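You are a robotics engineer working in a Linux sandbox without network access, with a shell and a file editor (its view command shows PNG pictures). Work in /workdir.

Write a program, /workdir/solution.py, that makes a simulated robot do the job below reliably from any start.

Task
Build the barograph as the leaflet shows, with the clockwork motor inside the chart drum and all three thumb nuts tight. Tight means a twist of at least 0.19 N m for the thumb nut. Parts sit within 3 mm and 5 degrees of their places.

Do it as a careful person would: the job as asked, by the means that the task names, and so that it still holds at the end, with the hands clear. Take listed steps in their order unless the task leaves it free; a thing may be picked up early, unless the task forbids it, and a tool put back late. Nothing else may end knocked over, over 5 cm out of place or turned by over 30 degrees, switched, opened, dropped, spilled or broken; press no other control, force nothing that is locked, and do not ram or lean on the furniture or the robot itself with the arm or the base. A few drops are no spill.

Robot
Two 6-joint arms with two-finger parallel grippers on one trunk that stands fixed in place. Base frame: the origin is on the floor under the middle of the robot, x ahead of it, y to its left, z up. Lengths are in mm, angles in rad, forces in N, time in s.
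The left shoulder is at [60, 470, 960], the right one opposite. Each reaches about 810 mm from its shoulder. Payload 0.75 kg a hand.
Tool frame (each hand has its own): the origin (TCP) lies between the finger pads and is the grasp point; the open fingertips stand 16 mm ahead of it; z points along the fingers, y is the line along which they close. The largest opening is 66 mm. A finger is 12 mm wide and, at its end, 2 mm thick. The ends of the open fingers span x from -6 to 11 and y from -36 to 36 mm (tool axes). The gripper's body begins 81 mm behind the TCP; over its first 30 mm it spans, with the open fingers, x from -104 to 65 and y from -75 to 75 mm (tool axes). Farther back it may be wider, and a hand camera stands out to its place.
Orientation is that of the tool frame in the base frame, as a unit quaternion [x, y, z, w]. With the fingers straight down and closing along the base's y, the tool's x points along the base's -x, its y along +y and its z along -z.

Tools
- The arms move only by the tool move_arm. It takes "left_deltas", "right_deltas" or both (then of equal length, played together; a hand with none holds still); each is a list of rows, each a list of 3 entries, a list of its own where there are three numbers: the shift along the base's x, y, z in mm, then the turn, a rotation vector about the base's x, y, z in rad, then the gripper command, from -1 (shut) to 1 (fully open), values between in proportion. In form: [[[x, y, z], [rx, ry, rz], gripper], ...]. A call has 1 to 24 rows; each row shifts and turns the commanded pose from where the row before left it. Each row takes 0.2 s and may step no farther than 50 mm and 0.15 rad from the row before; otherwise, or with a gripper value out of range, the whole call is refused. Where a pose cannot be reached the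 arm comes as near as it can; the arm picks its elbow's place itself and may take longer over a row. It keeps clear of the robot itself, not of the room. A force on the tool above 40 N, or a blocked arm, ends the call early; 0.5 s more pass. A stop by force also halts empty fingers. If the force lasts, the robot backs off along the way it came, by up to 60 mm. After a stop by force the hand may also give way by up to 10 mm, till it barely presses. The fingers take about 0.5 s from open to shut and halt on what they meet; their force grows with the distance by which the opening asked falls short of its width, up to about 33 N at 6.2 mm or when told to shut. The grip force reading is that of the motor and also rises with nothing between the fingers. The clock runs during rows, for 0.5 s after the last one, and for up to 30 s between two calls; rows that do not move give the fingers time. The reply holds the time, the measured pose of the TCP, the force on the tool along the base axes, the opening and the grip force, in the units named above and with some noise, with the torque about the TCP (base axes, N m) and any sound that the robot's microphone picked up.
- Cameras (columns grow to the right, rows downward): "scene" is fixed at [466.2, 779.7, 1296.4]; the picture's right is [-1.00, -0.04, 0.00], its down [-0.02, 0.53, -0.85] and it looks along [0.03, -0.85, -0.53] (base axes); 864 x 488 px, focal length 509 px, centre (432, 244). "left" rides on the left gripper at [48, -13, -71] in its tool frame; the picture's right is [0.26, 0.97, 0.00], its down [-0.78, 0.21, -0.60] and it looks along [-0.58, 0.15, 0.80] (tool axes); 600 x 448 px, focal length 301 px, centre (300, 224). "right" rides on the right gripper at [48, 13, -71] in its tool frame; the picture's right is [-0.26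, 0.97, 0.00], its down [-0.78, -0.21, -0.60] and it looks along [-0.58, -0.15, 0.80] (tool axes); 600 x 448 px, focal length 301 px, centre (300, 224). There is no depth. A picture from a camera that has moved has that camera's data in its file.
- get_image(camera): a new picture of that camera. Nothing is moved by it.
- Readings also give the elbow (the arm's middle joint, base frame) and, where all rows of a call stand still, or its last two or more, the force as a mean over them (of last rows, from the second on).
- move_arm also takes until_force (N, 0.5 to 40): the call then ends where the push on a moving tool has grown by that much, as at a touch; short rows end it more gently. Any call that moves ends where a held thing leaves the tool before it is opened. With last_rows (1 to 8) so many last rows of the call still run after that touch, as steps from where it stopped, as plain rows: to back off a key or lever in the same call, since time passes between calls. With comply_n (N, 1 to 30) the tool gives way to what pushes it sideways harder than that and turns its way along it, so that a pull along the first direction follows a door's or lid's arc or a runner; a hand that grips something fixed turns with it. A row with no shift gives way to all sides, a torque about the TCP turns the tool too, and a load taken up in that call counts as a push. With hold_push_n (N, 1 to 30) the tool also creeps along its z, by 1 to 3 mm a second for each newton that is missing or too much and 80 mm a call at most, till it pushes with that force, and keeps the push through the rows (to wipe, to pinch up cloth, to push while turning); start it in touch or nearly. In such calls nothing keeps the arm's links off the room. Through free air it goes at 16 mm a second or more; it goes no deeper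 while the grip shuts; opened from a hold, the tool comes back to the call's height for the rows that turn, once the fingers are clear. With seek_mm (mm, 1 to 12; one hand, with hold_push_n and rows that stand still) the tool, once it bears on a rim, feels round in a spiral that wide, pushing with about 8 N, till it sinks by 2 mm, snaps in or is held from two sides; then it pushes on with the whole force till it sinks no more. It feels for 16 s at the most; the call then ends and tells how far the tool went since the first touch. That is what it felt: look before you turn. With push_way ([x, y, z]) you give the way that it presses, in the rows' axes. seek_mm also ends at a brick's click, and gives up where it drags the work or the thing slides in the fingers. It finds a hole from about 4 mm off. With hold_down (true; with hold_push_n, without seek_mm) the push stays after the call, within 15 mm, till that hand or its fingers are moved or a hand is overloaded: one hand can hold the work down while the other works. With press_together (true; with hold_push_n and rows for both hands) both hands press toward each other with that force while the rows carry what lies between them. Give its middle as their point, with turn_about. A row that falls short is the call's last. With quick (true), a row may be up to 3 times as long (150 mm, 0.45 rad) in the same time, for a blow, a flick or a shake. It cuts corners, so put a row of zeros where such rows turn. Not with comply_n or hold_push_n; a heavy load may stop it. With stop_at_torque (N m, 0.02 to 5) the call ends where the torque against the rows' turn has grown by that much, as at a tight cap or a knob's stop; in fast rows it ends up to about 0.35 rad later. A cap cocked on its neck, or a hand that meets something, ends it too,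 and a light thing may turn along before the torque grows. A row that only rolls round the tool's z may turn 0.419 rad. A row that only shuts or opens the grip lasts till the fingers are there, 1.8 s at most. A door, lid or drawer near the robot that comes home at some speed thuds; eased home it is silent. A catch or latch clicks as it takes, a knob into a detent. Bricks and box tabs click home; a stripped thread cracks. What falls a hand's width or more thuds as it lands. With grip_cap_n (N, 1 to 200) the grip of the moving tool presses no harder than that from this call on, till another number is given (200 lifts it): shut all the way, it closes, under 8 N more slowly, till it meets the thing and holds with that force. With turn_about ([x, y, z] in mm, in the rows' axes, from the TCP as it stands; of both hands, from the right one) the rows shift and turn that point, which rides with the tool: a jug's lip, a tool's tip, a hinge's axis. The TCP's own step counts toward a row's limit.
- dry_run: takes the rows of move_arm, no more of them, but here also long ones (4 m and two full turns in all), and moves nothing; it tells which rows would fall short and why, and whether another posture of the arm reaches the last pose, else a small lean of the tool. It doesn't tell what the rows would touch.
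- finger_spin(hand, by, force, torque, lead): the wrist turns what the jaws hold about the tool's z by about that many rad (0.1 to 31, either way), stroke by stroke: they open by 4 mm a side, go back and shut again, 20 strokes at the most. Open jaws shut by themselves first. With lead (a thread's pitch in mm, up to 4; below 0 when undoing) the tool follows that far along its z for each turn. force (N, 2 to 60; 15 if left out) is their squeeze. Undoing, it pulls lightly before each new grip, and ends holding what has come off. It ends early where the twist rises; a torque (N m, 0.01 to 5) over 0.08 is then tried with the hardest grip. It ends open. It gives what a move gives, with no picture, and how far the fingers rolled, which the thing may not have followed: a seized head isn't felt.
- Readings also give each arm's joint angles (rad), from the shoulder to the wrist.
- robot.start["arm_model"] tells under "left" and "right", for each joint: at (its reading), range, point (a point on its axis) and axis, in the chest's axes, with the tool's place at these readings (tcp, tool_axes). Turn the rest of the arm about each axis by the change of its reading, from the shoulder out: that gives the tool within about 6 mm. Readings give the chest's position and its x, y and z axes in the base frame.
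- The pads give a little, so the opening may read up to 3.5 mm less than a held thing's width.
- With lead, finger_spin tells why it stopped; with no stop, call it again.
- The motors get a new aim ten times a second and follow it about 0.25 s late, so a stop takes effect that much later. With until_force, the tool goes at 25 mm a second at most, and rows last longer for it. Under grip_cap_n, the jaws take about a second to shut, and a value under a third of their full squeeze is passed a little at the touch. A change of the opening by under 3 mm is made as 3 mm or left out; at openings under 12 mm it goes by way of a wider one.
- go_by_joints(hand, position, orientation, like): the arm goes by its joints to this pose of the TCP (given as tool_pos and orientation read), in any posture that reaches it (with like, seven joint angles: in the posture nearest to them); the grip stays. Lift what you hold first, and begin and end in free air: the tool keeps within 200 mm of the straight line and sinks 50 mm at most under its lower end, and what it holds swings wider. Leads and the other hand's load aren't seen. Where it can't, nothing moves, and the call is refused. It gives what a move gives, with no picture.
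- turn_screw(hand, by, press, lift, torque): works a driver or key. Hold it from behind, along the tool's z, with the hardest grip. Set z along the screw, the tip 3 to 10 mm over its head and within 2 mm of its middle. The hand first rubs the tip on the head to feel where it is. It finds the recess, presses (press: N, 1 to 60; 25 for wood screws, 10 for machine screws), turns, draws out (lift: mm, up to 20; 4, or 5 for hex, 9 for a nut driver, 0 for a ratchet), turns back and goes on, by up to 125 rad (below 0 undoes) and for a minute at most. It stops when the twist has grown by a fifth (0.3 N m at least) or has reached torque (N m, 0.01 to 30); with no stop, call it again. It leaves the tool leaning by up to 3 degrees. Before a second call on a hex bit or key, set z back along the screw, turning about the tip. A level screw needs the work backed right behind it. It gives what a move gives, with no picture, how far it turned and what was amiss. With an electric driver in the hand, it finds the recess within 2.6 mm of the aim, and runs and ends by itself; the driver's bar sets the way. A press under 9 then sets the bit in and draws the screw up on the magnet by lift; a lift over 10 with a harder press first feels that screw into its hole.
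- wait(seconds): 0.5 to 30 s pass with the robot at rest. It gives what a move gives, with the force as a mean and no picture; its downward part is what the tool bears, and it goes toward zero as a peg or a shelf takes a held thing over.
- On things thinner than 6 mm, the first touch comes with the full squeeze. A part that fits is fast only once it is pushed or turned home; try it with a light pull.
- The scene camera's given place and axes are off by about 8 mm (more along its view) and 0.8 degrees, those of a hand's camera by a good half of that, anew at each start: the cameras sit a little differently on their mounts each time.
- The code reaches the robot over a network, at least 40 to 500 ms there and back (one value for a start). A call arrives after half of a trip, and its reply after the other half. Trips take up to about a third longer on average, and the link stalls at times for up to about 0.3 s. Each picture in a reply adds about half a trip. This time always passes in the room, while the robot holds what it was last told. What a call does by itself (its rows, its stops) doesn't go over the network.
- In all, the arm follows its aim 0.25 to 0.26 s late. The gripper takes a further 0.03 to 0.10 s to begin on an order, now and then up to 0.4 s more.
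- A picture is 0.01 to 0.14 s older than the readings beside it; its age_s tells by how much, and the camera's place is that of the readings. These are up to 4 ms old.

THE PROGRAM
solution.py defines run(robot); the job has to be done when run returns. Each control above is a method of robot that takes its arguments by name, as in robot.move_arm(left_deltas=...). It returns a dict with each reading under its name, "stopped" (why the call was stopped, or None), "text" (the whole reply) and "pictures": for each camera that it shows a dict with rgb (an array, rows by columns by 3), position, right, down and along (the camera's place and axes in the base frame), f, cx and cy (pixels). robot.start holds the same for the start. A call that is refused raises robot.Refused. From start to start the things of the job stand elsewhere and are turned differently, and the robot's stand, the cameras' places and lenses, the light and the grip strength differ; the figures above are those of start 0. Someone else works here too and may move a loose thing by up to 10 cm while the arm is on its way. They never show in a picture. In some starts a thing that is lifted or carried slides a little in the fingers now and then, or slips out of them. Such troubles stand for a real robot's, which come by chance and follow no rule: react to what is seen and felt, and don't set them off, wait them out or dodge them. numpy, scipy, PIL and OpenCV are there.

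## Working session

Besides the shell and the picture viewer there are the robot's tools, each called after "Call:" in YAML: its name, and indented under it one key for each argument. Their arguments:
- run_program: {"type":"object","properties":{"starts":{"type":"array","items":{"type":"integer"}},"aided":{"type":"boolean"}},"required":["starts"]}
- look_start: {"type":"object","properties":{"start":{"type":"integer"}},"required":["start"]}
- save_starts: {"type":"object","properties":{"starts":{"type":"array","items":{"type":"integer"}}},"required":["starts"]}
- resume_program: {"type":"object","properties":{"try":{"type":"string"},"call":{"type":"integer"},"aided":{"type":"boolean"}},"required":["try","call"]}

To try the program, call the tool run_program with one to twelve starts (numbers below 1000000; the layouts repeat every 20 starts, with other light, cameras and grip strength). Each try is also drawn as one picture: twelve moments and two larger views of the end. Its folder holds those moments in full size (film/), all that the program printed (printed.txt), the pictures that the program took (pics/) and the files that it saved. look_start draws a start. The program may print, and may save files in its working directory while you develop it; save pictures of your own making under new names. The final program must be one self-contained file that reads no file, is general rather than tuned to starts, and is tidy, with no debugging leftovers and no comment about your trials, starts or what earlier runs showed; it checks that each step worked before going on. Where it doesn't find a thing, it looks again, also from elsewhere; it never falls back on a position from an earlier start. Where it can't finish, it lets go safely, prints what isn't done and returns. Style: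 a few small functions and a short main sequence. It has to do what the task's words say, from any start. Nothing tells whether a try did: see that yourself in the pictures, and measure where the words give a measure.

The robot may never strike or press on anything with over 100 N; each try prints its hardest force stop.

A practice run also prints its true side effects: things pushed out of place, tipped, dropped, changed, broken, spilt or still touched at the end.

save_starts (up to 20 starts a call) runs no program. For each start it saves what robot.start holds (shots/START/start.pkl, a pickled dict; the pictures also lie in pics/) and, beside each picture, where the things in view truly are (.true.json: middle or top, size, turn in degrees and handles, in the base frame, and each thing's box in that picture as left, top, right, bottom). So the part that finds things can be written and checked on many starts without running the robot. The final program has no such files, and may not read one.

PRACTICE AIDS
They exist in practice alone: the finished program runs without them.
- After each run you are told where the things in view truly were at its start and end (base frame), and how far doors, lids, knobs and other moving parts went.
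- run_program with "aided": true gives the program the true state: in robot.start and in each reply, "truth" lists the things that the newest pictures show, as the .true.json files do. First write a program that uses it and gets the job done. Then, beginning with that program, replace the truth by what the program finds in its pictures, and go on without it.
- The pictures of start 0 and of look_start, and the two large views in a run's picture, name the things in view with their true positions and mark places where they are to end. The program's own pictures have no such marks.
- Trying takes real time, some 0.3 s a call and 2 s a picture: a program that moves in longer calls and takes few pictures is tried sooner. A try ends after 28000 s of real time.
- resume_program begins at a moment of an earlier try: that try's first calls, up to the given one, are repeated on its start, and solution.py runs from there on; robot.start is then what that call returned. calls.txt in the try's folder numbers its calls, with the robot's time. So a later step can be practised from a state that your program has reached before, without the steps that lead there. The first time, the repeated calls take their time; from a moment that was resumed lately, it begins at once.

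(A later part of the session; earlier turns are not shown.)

View /workdir/runs/040_start50/film.png

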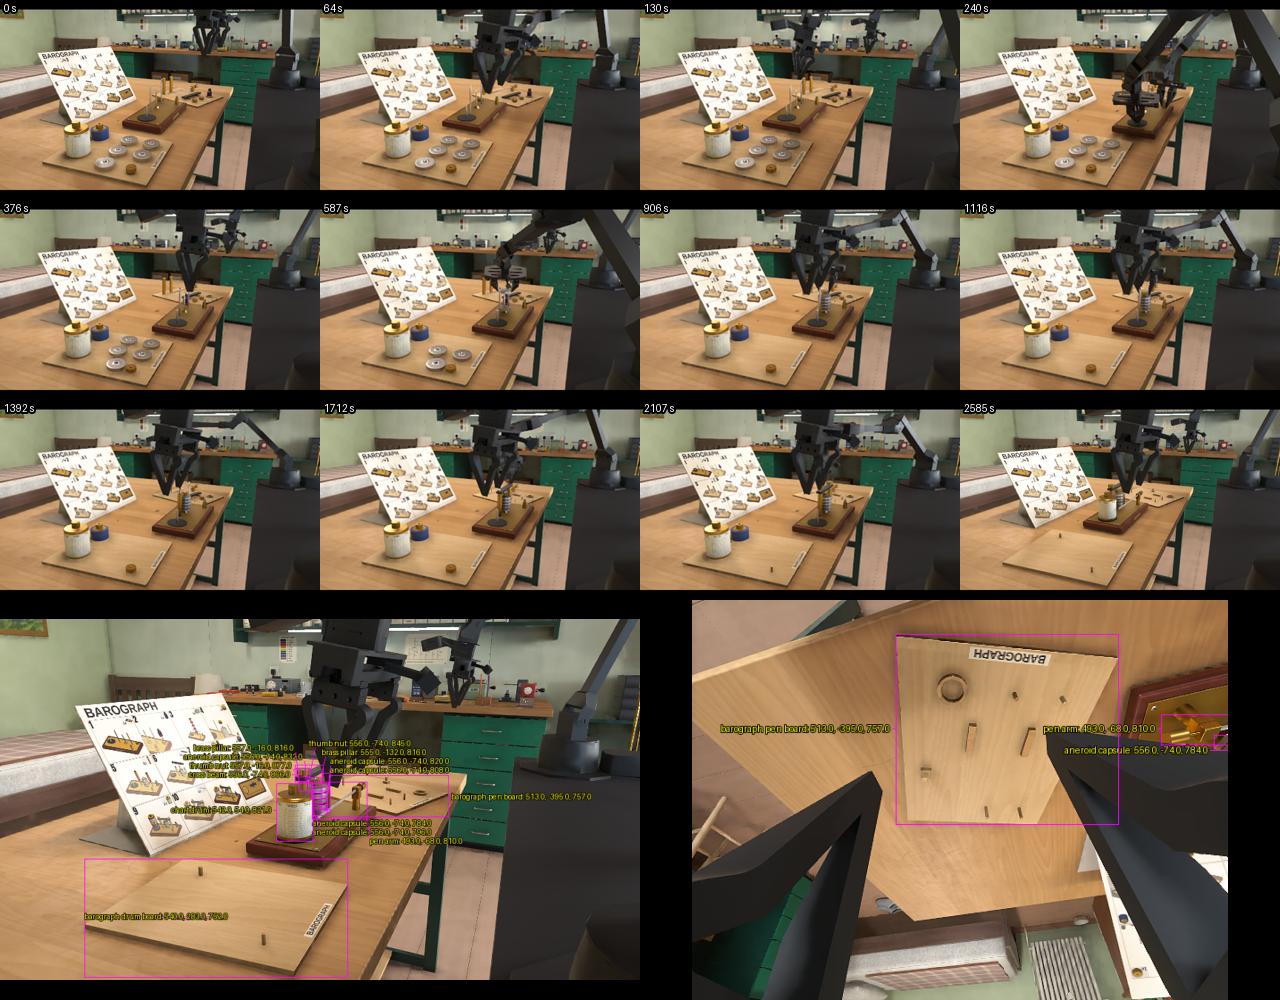

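```bash
cd /workdir && for s in 46 48 49 50 53 54 56 59 62 78; do echo "== $s"; cat runs/040_start$s/printed.txt; wc -l runs/040_start$s/calls.txt; done; sed -n 1,12p runs/040_start50/calls.txt | cut -c1-220; tail -90 solution.py
```

```text
== 46
Fitted: bottle
Fitted: capsule
Fitted: capsule
Fitted: capsule
Fitted: capsule
Fitted: capsule
The nut withstands 0.34 N m more than it took to run it down.
Fitted: nut
Fitted: pillar
Fitted: pillar
Fitted: beam
The nut withstands 0.34 N m more than it took to run it down.
Fitted: nut
Trouble: stopped in row 7 (left hand): the held thing left the tool; the commanded pose is now the measured one
The nut withstands 0.33 N m more than it took to run it down.
Fitted: nut
Fitted: motor
Fitted: drum
Fitted: pen
The barograph is built.
1397 runs/040_start46/calls.txt
== 48
Fitted: bottle
Trouble: the capsule is not where it was
Fitted: capsule
Fitted: capsule
Fitted: capsule
Fitted: capsule
Fitted: capsule
The nut withstands 0.31 N m more than it took to run it down.
Fitted: nut
Fitted: pillar
Fitted: pillar
Fitted: beam
The nut withstands 0.28 N m more than it took to run it down.
Fitted: nut
The nut withstands 0.31 N m more than it took to run it down.
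Fitted: nut
Fitted: motor
Fitted: drum
Fitted: pen
The barograph is built.
1298 runs/040_start48/calls.txt
== 49
Fitted: bottle
Fitted: capsule
Fitted: capsule
Fitted: capsule
Fitted: capsule
Fitted: capsule
The nut withstands 0.30 N m more than it took to run it down.
Fitted: nut
Fitted: pillar
Fitted: pillar
Fitted: beam
The nut withstands 0.28 N m more than it took to run it down.
Fitted: nut
The nut withstands 0.28 N m more than it took to run it down.
Fitted: nut
Fitted: motor
Fitted: drum
Fitted: pen
The barograph is built.
1224 runs/040_start49/calls.txt
== 50
Fitted: bottle
Trouble: the capsule is not where it was
Fitted: capsule
Fitted: capsule
Fitted: capsule
Fitted: capsule
Fitted: capsule
The nut withstands 0.36 N m more than it took to run it down.
Fitted: nut
Fitted: pillar
Trouble: stopped in row 6 (right hand): the held thing left the tool; the commanded pose is now the measured one
Fitted: pillar
Trouble: stopped in row 4 (right hand): the held thing left the tool; the commanded pose is now the measured one
Fitted: beam
The nut withstands 0.27 N m more than it took to run it down.
Fitted: nut
The nut withstands 0.30 N m more than it took to run it down.
Fitted: nut
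Fitted: motor
Fitted: drum
Fitted: pen
The barograph is built.
1443 runs/040_start50/calls.txt
== 53
Fitted: bottle
Fitted: capsule
Fitted: capsule
Fitted: capsule
Fitted: capsule
Fitted: capsule
The nut withstands 0.27 N m more than it took to run it down.
Fitted: nut
Fitted: pillar
Fitted: pillar
Fitted: beam
The nut withstands 0.34 N m more than it took to run it down.
Fitted: nut
The nut withstands 0.33 N m more than it took to run it down.
Fitted: nut
Fitted: motor
Fitted: drum
Fitted: pen
The barograph is built.
1270 runs/040_start53/calls.txt
== 54
Fitted: bottle
Fitted: capsule
Fitted: capsule
Fitted: capsule
Fitted: capsule
Fitted: capsule
The nut withstands 0.30 N m more than it took to run it down.
Fitted: nut
Fitted: pillar
Fitted: pillar
Fitted: beam
The nut withstands 0.30 N m more than it took to run it down.
Fitted: nut
The nut withstands 0.33 N m more than it took to run it down.
Fitted: nut
Fitted: motor
Fitted: drum
Fitted: pen
The barograph is built.
1228 runs/040_start54/calls.txt
== 56
Fitted: bottle
Fitted: capsule
Fitted: capsule
Fitted: capsule
Fitted: capsule
Fitted: capsule
The nut withstands 0.31 N m more than it took to run it down.
Fitted: nut
Fitted: pillar
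Fitted: pillar
Fitted: beam
The nut withstands 0.31 N m more than it took to run it down.
Fitted: nut
The nut withstands 0.38 N m more than it took to run it down.
Fitted: nut
Fitted: motor
Fitted: drum
Fitted: pen
The barograph is built.
1253 runs/040_start56/calls.txt
== 59
Fitted: bottle
Fitted: capsule
Fitted: capsule
Fitted: capsule
Fitted: capsule
Fitted: capsule
The nut withstands 0.27 N m more than it took to run it down.
Fitted: nut
Fitted: pillar
Fitted: pillar
Fitted: beam
The nut withstands 0.32 N m more than it took to run it down.
Fitted: nut
The nut withstands 0.29 N m more than it took to run it down.
Fitted: nut
Fitted: motor
Fitted: drum
Fitted: pen
The barograph is built.
1234 runs/040_start59/calls.txt
== 62
Fitted: bottle
Fitted: capsule
Fitted: capsule
Fitted: capsule
Fitted: capsule
Fitted: capsule
The nut withstands 0.30 N m more than it took to run it down.
Fitted: nut
Fitted: pillar
Fitted: pillar
Fitted: beam
The nut withstands 0.28 N m more than it took to run it down.
Fitted: nut
The nut withstands 0.31 N m more than it took to run it down.
Fitted: nut
Fitted: motor
Fitted: drum
Fitted: pen
The barograph is built.
1229 runs/040_start62/calls.txt
== 78
Fitted: bottle
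Fitted: capsule
Fitted: capsule
Fitted: capsule
Fitted: capsule
Fitted: capsule
The nut withstands 0.31 N m more than it took to run it down.
Fitted: nut
Fitted: pillar
Fitted: pillar
Fitted: beam
The nut withstands 0.31 N m more than it took to run it down.
Fitted: nut
The nut withstands 0.34 N m more than it took to run it down.
Fitted: nut
Fitted: motor
Fitted: drum
Fitted: pen
The barograph is built.
1218 runs/040_start78/calls.txt
1 0.8 s go_by_joints
2 3.8 s move_arm
3 4.6 s go_by_joints
4 7.8 s move_arm
5 12.2 s move_arm
6 13.0 s move_arm
7 13.1 s get_image
8 15.8 s move_arm
9 16.6 s move_arm
10 16.6 s get_image
11 22.1 s move_arm
12 22.9 s move_arm
    def point(self):
        return self.nut.pose[:3, 3] + (tip_depth(self.lean) + 4.5) * Z

    def tool(self, angle, up=0):
        return grip_pose(self.point() + up * Z + self.bias, self.outward + angle, self.lean)

    def error(self):
        return carry(self.arm.tool, [PAD])[0] - self.point()

    def see_nut(self):
        near = doubt(1.5, 1.5, 1.5, .003, .003, 0)
        if not locate(self.arm.look(), self.nut, near, [6 * near, 16 * near]):
            raise Trouble('the nut is not seen between the fingers')
        self.nut.pose = upright(self.nut.pose)

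    def turn_to(self, angle):
        """Swings the hand round the nut. Returns the clockwise twist as read."""
        angles, self.angle = np.linspace(self.angle, angle, int(abs(angle - self.angle) / 0.13) + 2)[1:], angle
        self.arm.follow([self.tool(a) for a in angles], rest=0)
        return self.arm.reply[self.arm.side + '_moment'][2]

    def approach(self):
        self.arm.opening = self.nut.width + 10
        self.arm.travel(self.tool(0, 26))
        for up in (14, 6, 1):
            self.see_nut()
            self.arm.shift(up * Z - self.error(), 4)
        self.bias = (forward(self.arm.side, self.arm.want) - self.arm.tool)[:3, 3]

    def wind_back(self, look):
        """Swings the open hand back and centres it on the nut."""
        self.turn_to(SWING)
        if look:
            self.see_nut()
        for _ in range(4):
            self.bias -= 0.5 * (self.error() - self.error().clip(-1, 1))
            if norm(self.error()) < 2.5:
                break
            self.turn_to(SWING)

    def stroke(self, step):
        """Grips, turns in steps that shorten once the twist grows, and lets go.
        Returns the highest twist beyond that of the freely running nut and the joints."""
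        self.arm.grip(self.nut.width)
        peak = 0
        while self.angle > -SWING and peak < FIRM:
            twist = self.turn_to(max(self.angle - (step if peak < 0.09 else 0.06), -SWING))
            peak = max(peak, twist - np.median(self.running))
            self.running += [twist] * int(peak < 0.09)
        (self.arm.set_opening if peak < 0.09 else self.arm.let_go)(self.nut.width + 10)
        return peak

    def work(self, free_turns):
        """Runs the nut down until it is firm, or until it is tight and the fingers keep slipping on it."""
        self.approach()
        peaks = [0]
        for count in range(42):
            self.wind_back(count % 3 == 0 or peaks[-1] > 0.09)
            step = 2 * SWING if count * SWING / np.pi < free_turns else 0.2
            peaks.append(self.stroke(step if peaks[-1] < TIGHT - NUT_DRAG else 0.06))
            if min(peaks[-2:]) >= FIRM or min(peaks[-3:]) > TIGHT - NUT_DRAG:
                print(f'The nut withstands {peaks[-1]:.2f} N m more than it took to run it down.')
                return self.arm.shift(30 * Z, 8)
        raise Trouble('the nut does not get tight')


def assemble(bench):
    """The leaflet's steps. The rods lie at the arms' limit, so the plinth is drawn nearer while they are built on."""
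    for arm in bench.arms:
        arm.relax()
        arm.park()
    bench.home = bench.plinth.pose = calibrate(bench.arms)
    bench.survey()
    for place, seats in ((pose(-min(125, bench.room - 20) * X) @ bench.home, MOVEMENT), (bench.home, RECORDER)):
        bench.retry(4, bench.move_plinth, place)
        for _ in seats:
            bench.build_next()
    for arm in bench.arms:
        arm.park()


def run(robot):
    bench = Bench(robot)
    try:
        assemble(bench)
        print('The barograph is built.')
    except bench.failures as trouble:
        print(f'Stopped: {trouble}. Not done:', ', '.join(seat.part for seat in bench.seats))
        with suppress(*bench.failures):
            bench.clear_hands()
```

```bash
cd /workdir && for s in 50 48; do ls runs/040_start$s/pics/*.png | xargs -n1 basename | sed 's/.png//' | sort -n | tr '\n' ' '; echo; echo; done; ls runs/040_start50/film
```

```text
000_left 000_right 000_scene 009_left 012_left 016_left 021_left 025_left 028_left 033_left 038_right 042_right 046_right 051_right 055_right 058_right 063_right 068_left 072_left 075_left 079_left 083_left 086_left 090_left 095_right 098_right 102_right 105_right 110_right 113_right 117_right 121_left 129_right 151_right 156_right 158_right 169_right 171_right 173_right 176_right 178_right 181_right 184_right 193_right 199_left 210_right 214_left 218_left 221_left 224_left 227_left 231_left 234_left 238_right 241_right 245_right 248_right 252_right 255_right 259_right 265_left 267_left 278_left 280_left 282_left 284_left 286_left 289_left 292_left 296_left 304_left 307_left 310_left 320_left 322_left 324_left 326_left 328_left 332_left 335_left 338_left 346_left 350_left 352_left 363_left 365_left 367_left 370_left 372_left 375_left 378_left 381_left 389_left 394_left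 396_left 406_left 408_left 410_left 412_left 416_left 419_left 422_left 430_left 433_left 435_left 447_left 449_left 451_left 453_left 455_left 458_left 461_left 464_left 473_left 477_right 479_right 489_right 491_right 493_right 495_right 498_right 501_right 509_right 512_right 514_right 516_right 519_right 533_right 547_right 561_right 577_right 591_right 607_right 622_right 659_right 670_right 684_right 687_right 690_right 692_right 701_right 704_right 706_right 708_right 711_right 713_right 715_right 717_right 719_right 721_right 723_right 726_right 729_right 733_right 741_right 744_right 746_right 762_right 766_left 769_left 772_left 775_left 779_left 782_left 785_left 789_right 792_right 795_right 798_right 802_right 805_right 808_right 812_right 814_right 823_right 825_right 827_right 829_right 831_right 834_right 837_right 841_right 848_right 851_right 853_right 870_right 874_left 877_left 880_left 883_left 886_left 889_left 892_left 896_right 899_right 903_right 906_right 910_right 913_right 916_right 919_right 921_right 930_right 932_right 935_right 937_right 939_right 942_right 944_right 947_right 951_right 958_right 961_right 963_right 972_right 974_right 976_right 978_right 980_right 983_right 991_right 993_right 995_right 997_right 1000_right 1013_right 1026_right 1040_right 1053_right 1066_right 1079_right 1093_right 1131_right 1146_right 1149_right 1153_left 1155_left 1165_left 1167_left 1169_left 1171_left 1173_left 1175_left 1178_left 1185_left 1188_right 1190_right 1192_right 1195_right 1208_right 1221_right 1235_right 1248_right 1261_right 1274_right 1288_right 1322_right 1342_right 1357_right 1360_right 1363_left 1370_right 1391_right 1395_left 1397_left 1407_left 1409_left 1411_left 1413_left 1416_left 1419_left 1422_left 1430_left 1433_left 1435_left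 1446_left 1448_left 1450_left 1452_left 1454_left 1457_left 1460_left 1463_left 1470_left 1475_right 1477_right 1487_right 1489_right 1491_right 1493_right 1495_right 1498_right 1501_right 1509_right 

000_left 000_right 000_scene 009_left 013_left 017_left 022_left 026_left 030_left 035_left 040_right 045_right 049_right 055_right 059_right 063_right 068_right 073_left 077_left 080_left 084_left 088_left 091_left 095_left 100_right 103_right 107_right 110_right 115_right 118_right 122_right 126_left 134_right 156_right 160_right 162_right 174_right 176_right 179_right 181_right 183_right 186_right 195_right 201_left 212_right 216_left 220_left 223_left 226_left 229_left 233_left 236_left 240_right 243_right 247_right 250_right 254_right 257_right 261_right 267_left 269_left 280_left 282_left 284_left 286_left 288_left 291_left 294_left 298_left 306_left 309_left 312_left 323_left 325_left 327_left 330_left 332_left 335_left 338_left 341_left 349_left 353_left 355_left 365_left 367_left 369_left 371_left 374_left 377_left 380_left 383_left 391_left 395_left 397_left 408_left 410_left 412_left 414_left 417_left 420_left 423_left 426_left 434_left 437_left 440_left 451_left 453_left 455_left 457_left 459_left 462_left 466_left 469_left 477_left 481_right 483_right 494_right 496_right 498_right 500_right 502_right 505_right 513_right 516_right 518_right 520_right 523_right 537_right 552_right 565_right 579_right 592_right 605_right 619_right 654_right 672_right 688_right 691_right 695_right 697_right 706_right 708_right 710_right 712_right 715_right 717_right 720_right 723_right 731_right 734_right 736_right 745_right 747_right 749_right 751_right 753_right 756_right 759_right 762_right 770_right 773_right 775_right 784_right 786_right 788_right 790_right 792_right 794_right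 797_right 800_right 804_right 808_right 815_right 818_right 820_right 829_right 831_right 833_right 835_right 837_right 840_right 847_right 849_right 851_right 853_right 857_right 871_right 884_right 898_right 911_right 924_right 938_right 951_right 985_right 995_right 1011_right 1014_right 1018_left 1020_left 1029_left 1031_left 1033_left 1035_left 1037_left 1040_left 1043_left 1050_left 1054_right 1056_right 1058_right 1061_right 1075_right 1088_right 1101_right 1115_right 1128_right 1141_right 1154_right 1191_right 1200_right 1213_right 1216_right 1219_left 1226_right 1247_right 1251_left 1253_left 1263_left 1265_left 1267_left 1269_left 1271_left 1274_left 1276_left 1279_left 1282_left 1290_left 1294_left 1296_left 1306_left 1308_left 1310_left 1312_left 1315_left 1318_left 1321_left 1328_left 1333_right 1335_right 1345_right 1347_right 1349_right 1351_right 1353_right 1356_right 1360_right 1368_right 

00_0s.png
01_64s.png
02_130s.png
03_240s.png
04_376s.png
05_587s.png
06_906s.png
07_1116s.png
08_1392s.png
09_1712s.png
10_2107s.png
11_2585s.png
```

```bash
cd /workdir && cat > /tmp/mont.py <<'E'
import glob,os,re
from PIL import Image,ImageDraw
S=[46,48,49,50,53,54,56,59,62,78]
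def pics(s):
    L=[(int(os.path.basename(p).split('_')[0]),p) for p in glob.glob(f'runs/040_start{s}/pics/*.png')]
    return sorted(L)
def sheet(name,items):
    W,H=480,358
    im=Image.new('RGB',(W*4,H*3))
    for i,(lab,p) in enumerate(items):
        t=Image.open(p).convert('RGB').resize((W,H),Image.LANCZOS)
        d=ImageDraw.Draw(t); d.rectangle([0,0,150,14],fill='black'); d.text((2,2),lab,fill='white')
        im.paste(t,(W*(i%4),H*(i//4)))
    im.save(name)
mot=[];last=[];bot=[]
for s in S:
    L=pics(s)
    last.append((f'{s} {L[-1][0]}',L[-1][1]))
    i=len(L)-1
    while 'right' in L[i][1]: i-=1
    j=i
    while 'left' in L[j][1]: j-=1
    blk=L[j+1:i+1]
    gaps=[k for k in range(1,len(blk)) if blk[k][0]-blk[k-1][0]>=6]
    k=gaps[1]
    mot.append((f'{s} {blk[k][0]}',blk[k][1]))
sheet('/tmp/m_motor.png',mot); sheet('/tmp/m_last.png',last)
E
python3 /tmp/mont.py
```

```text
(no output)
```

View /tmp/m_motor.png

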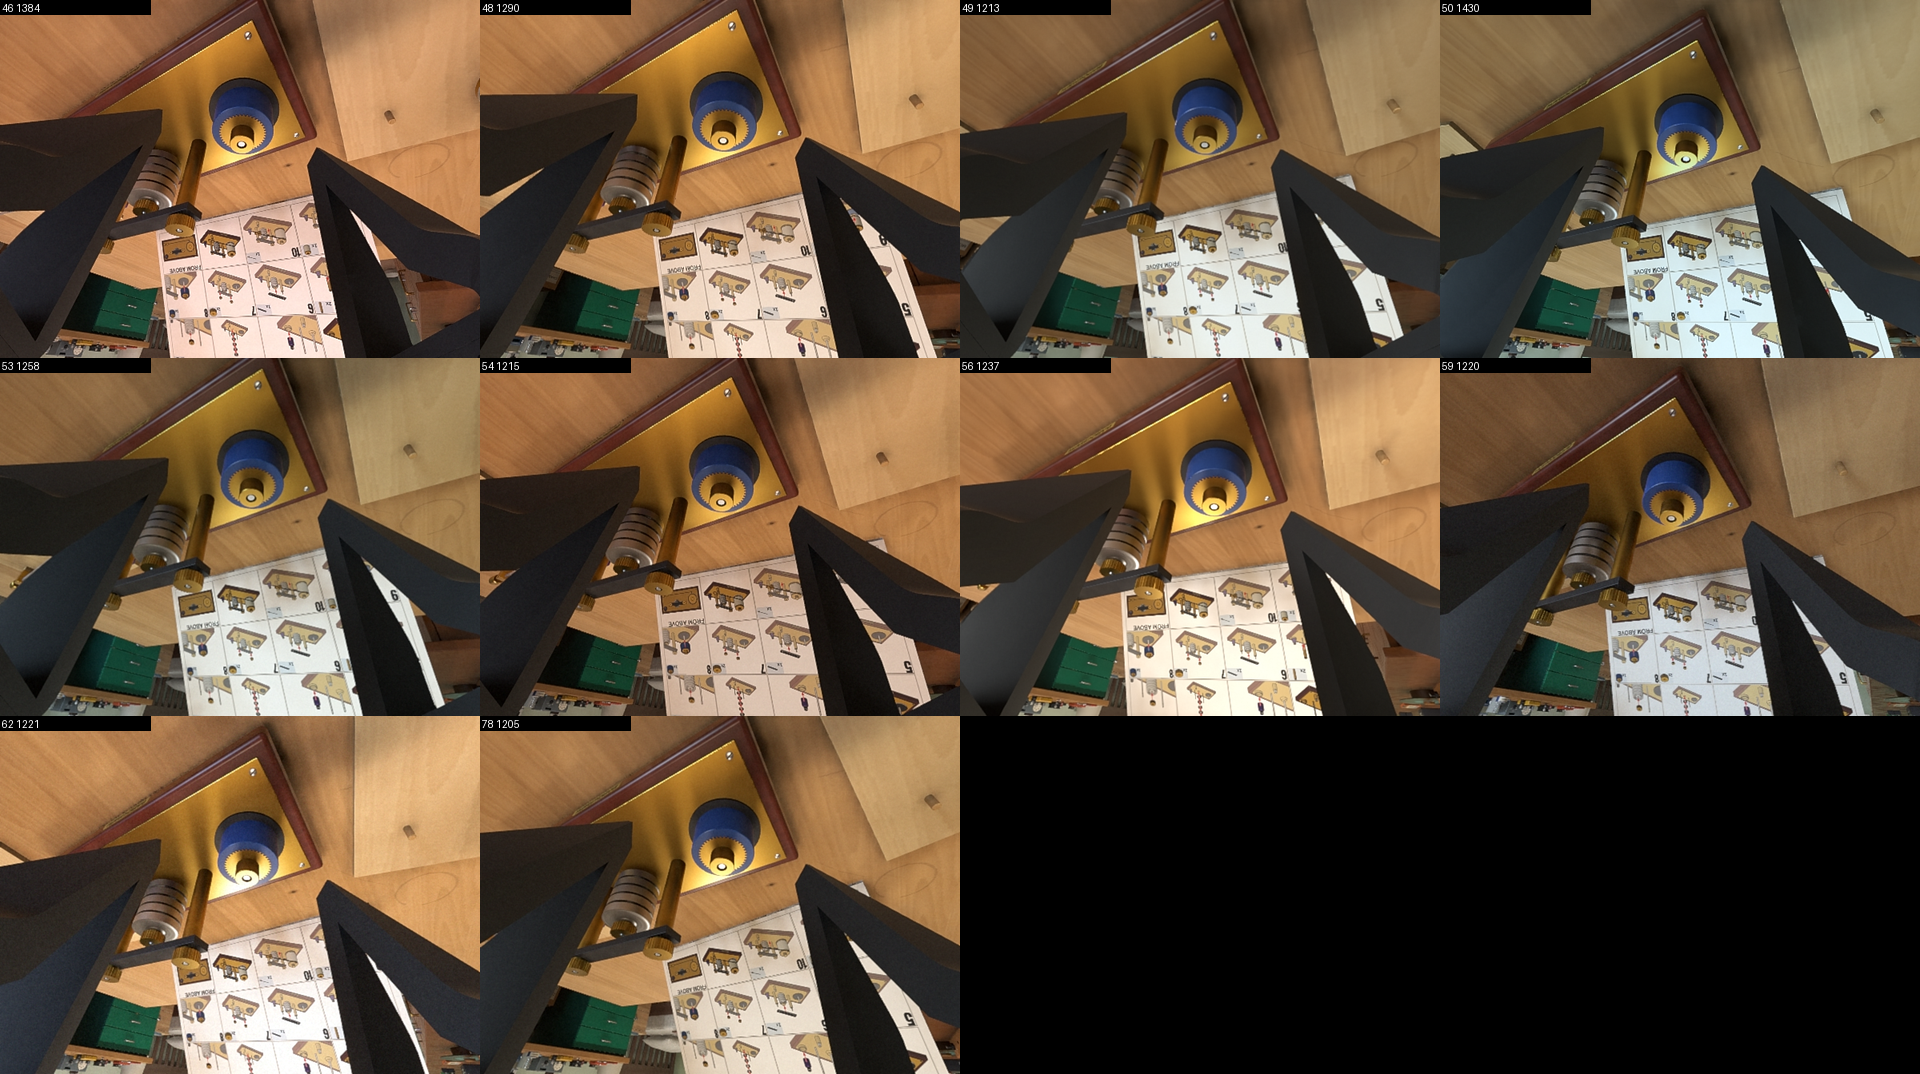

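View /tmp/m_last.png

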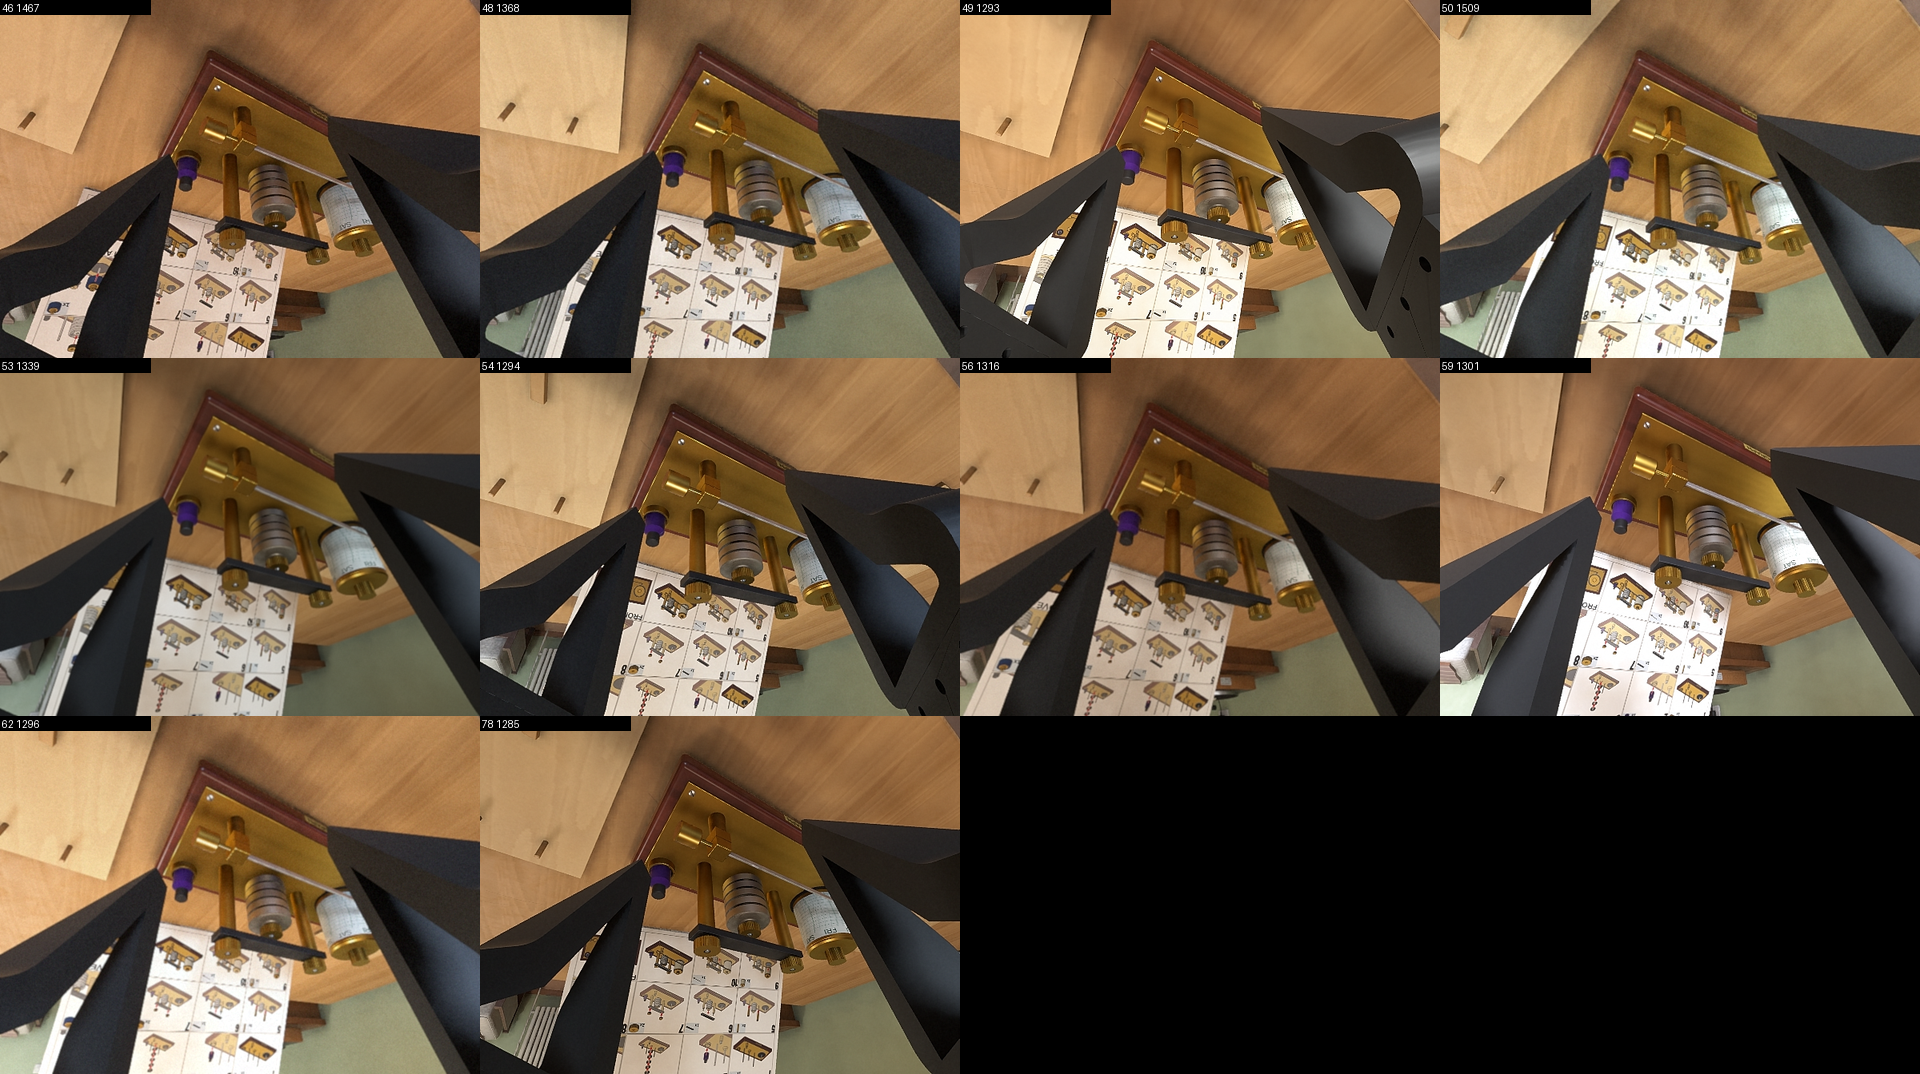

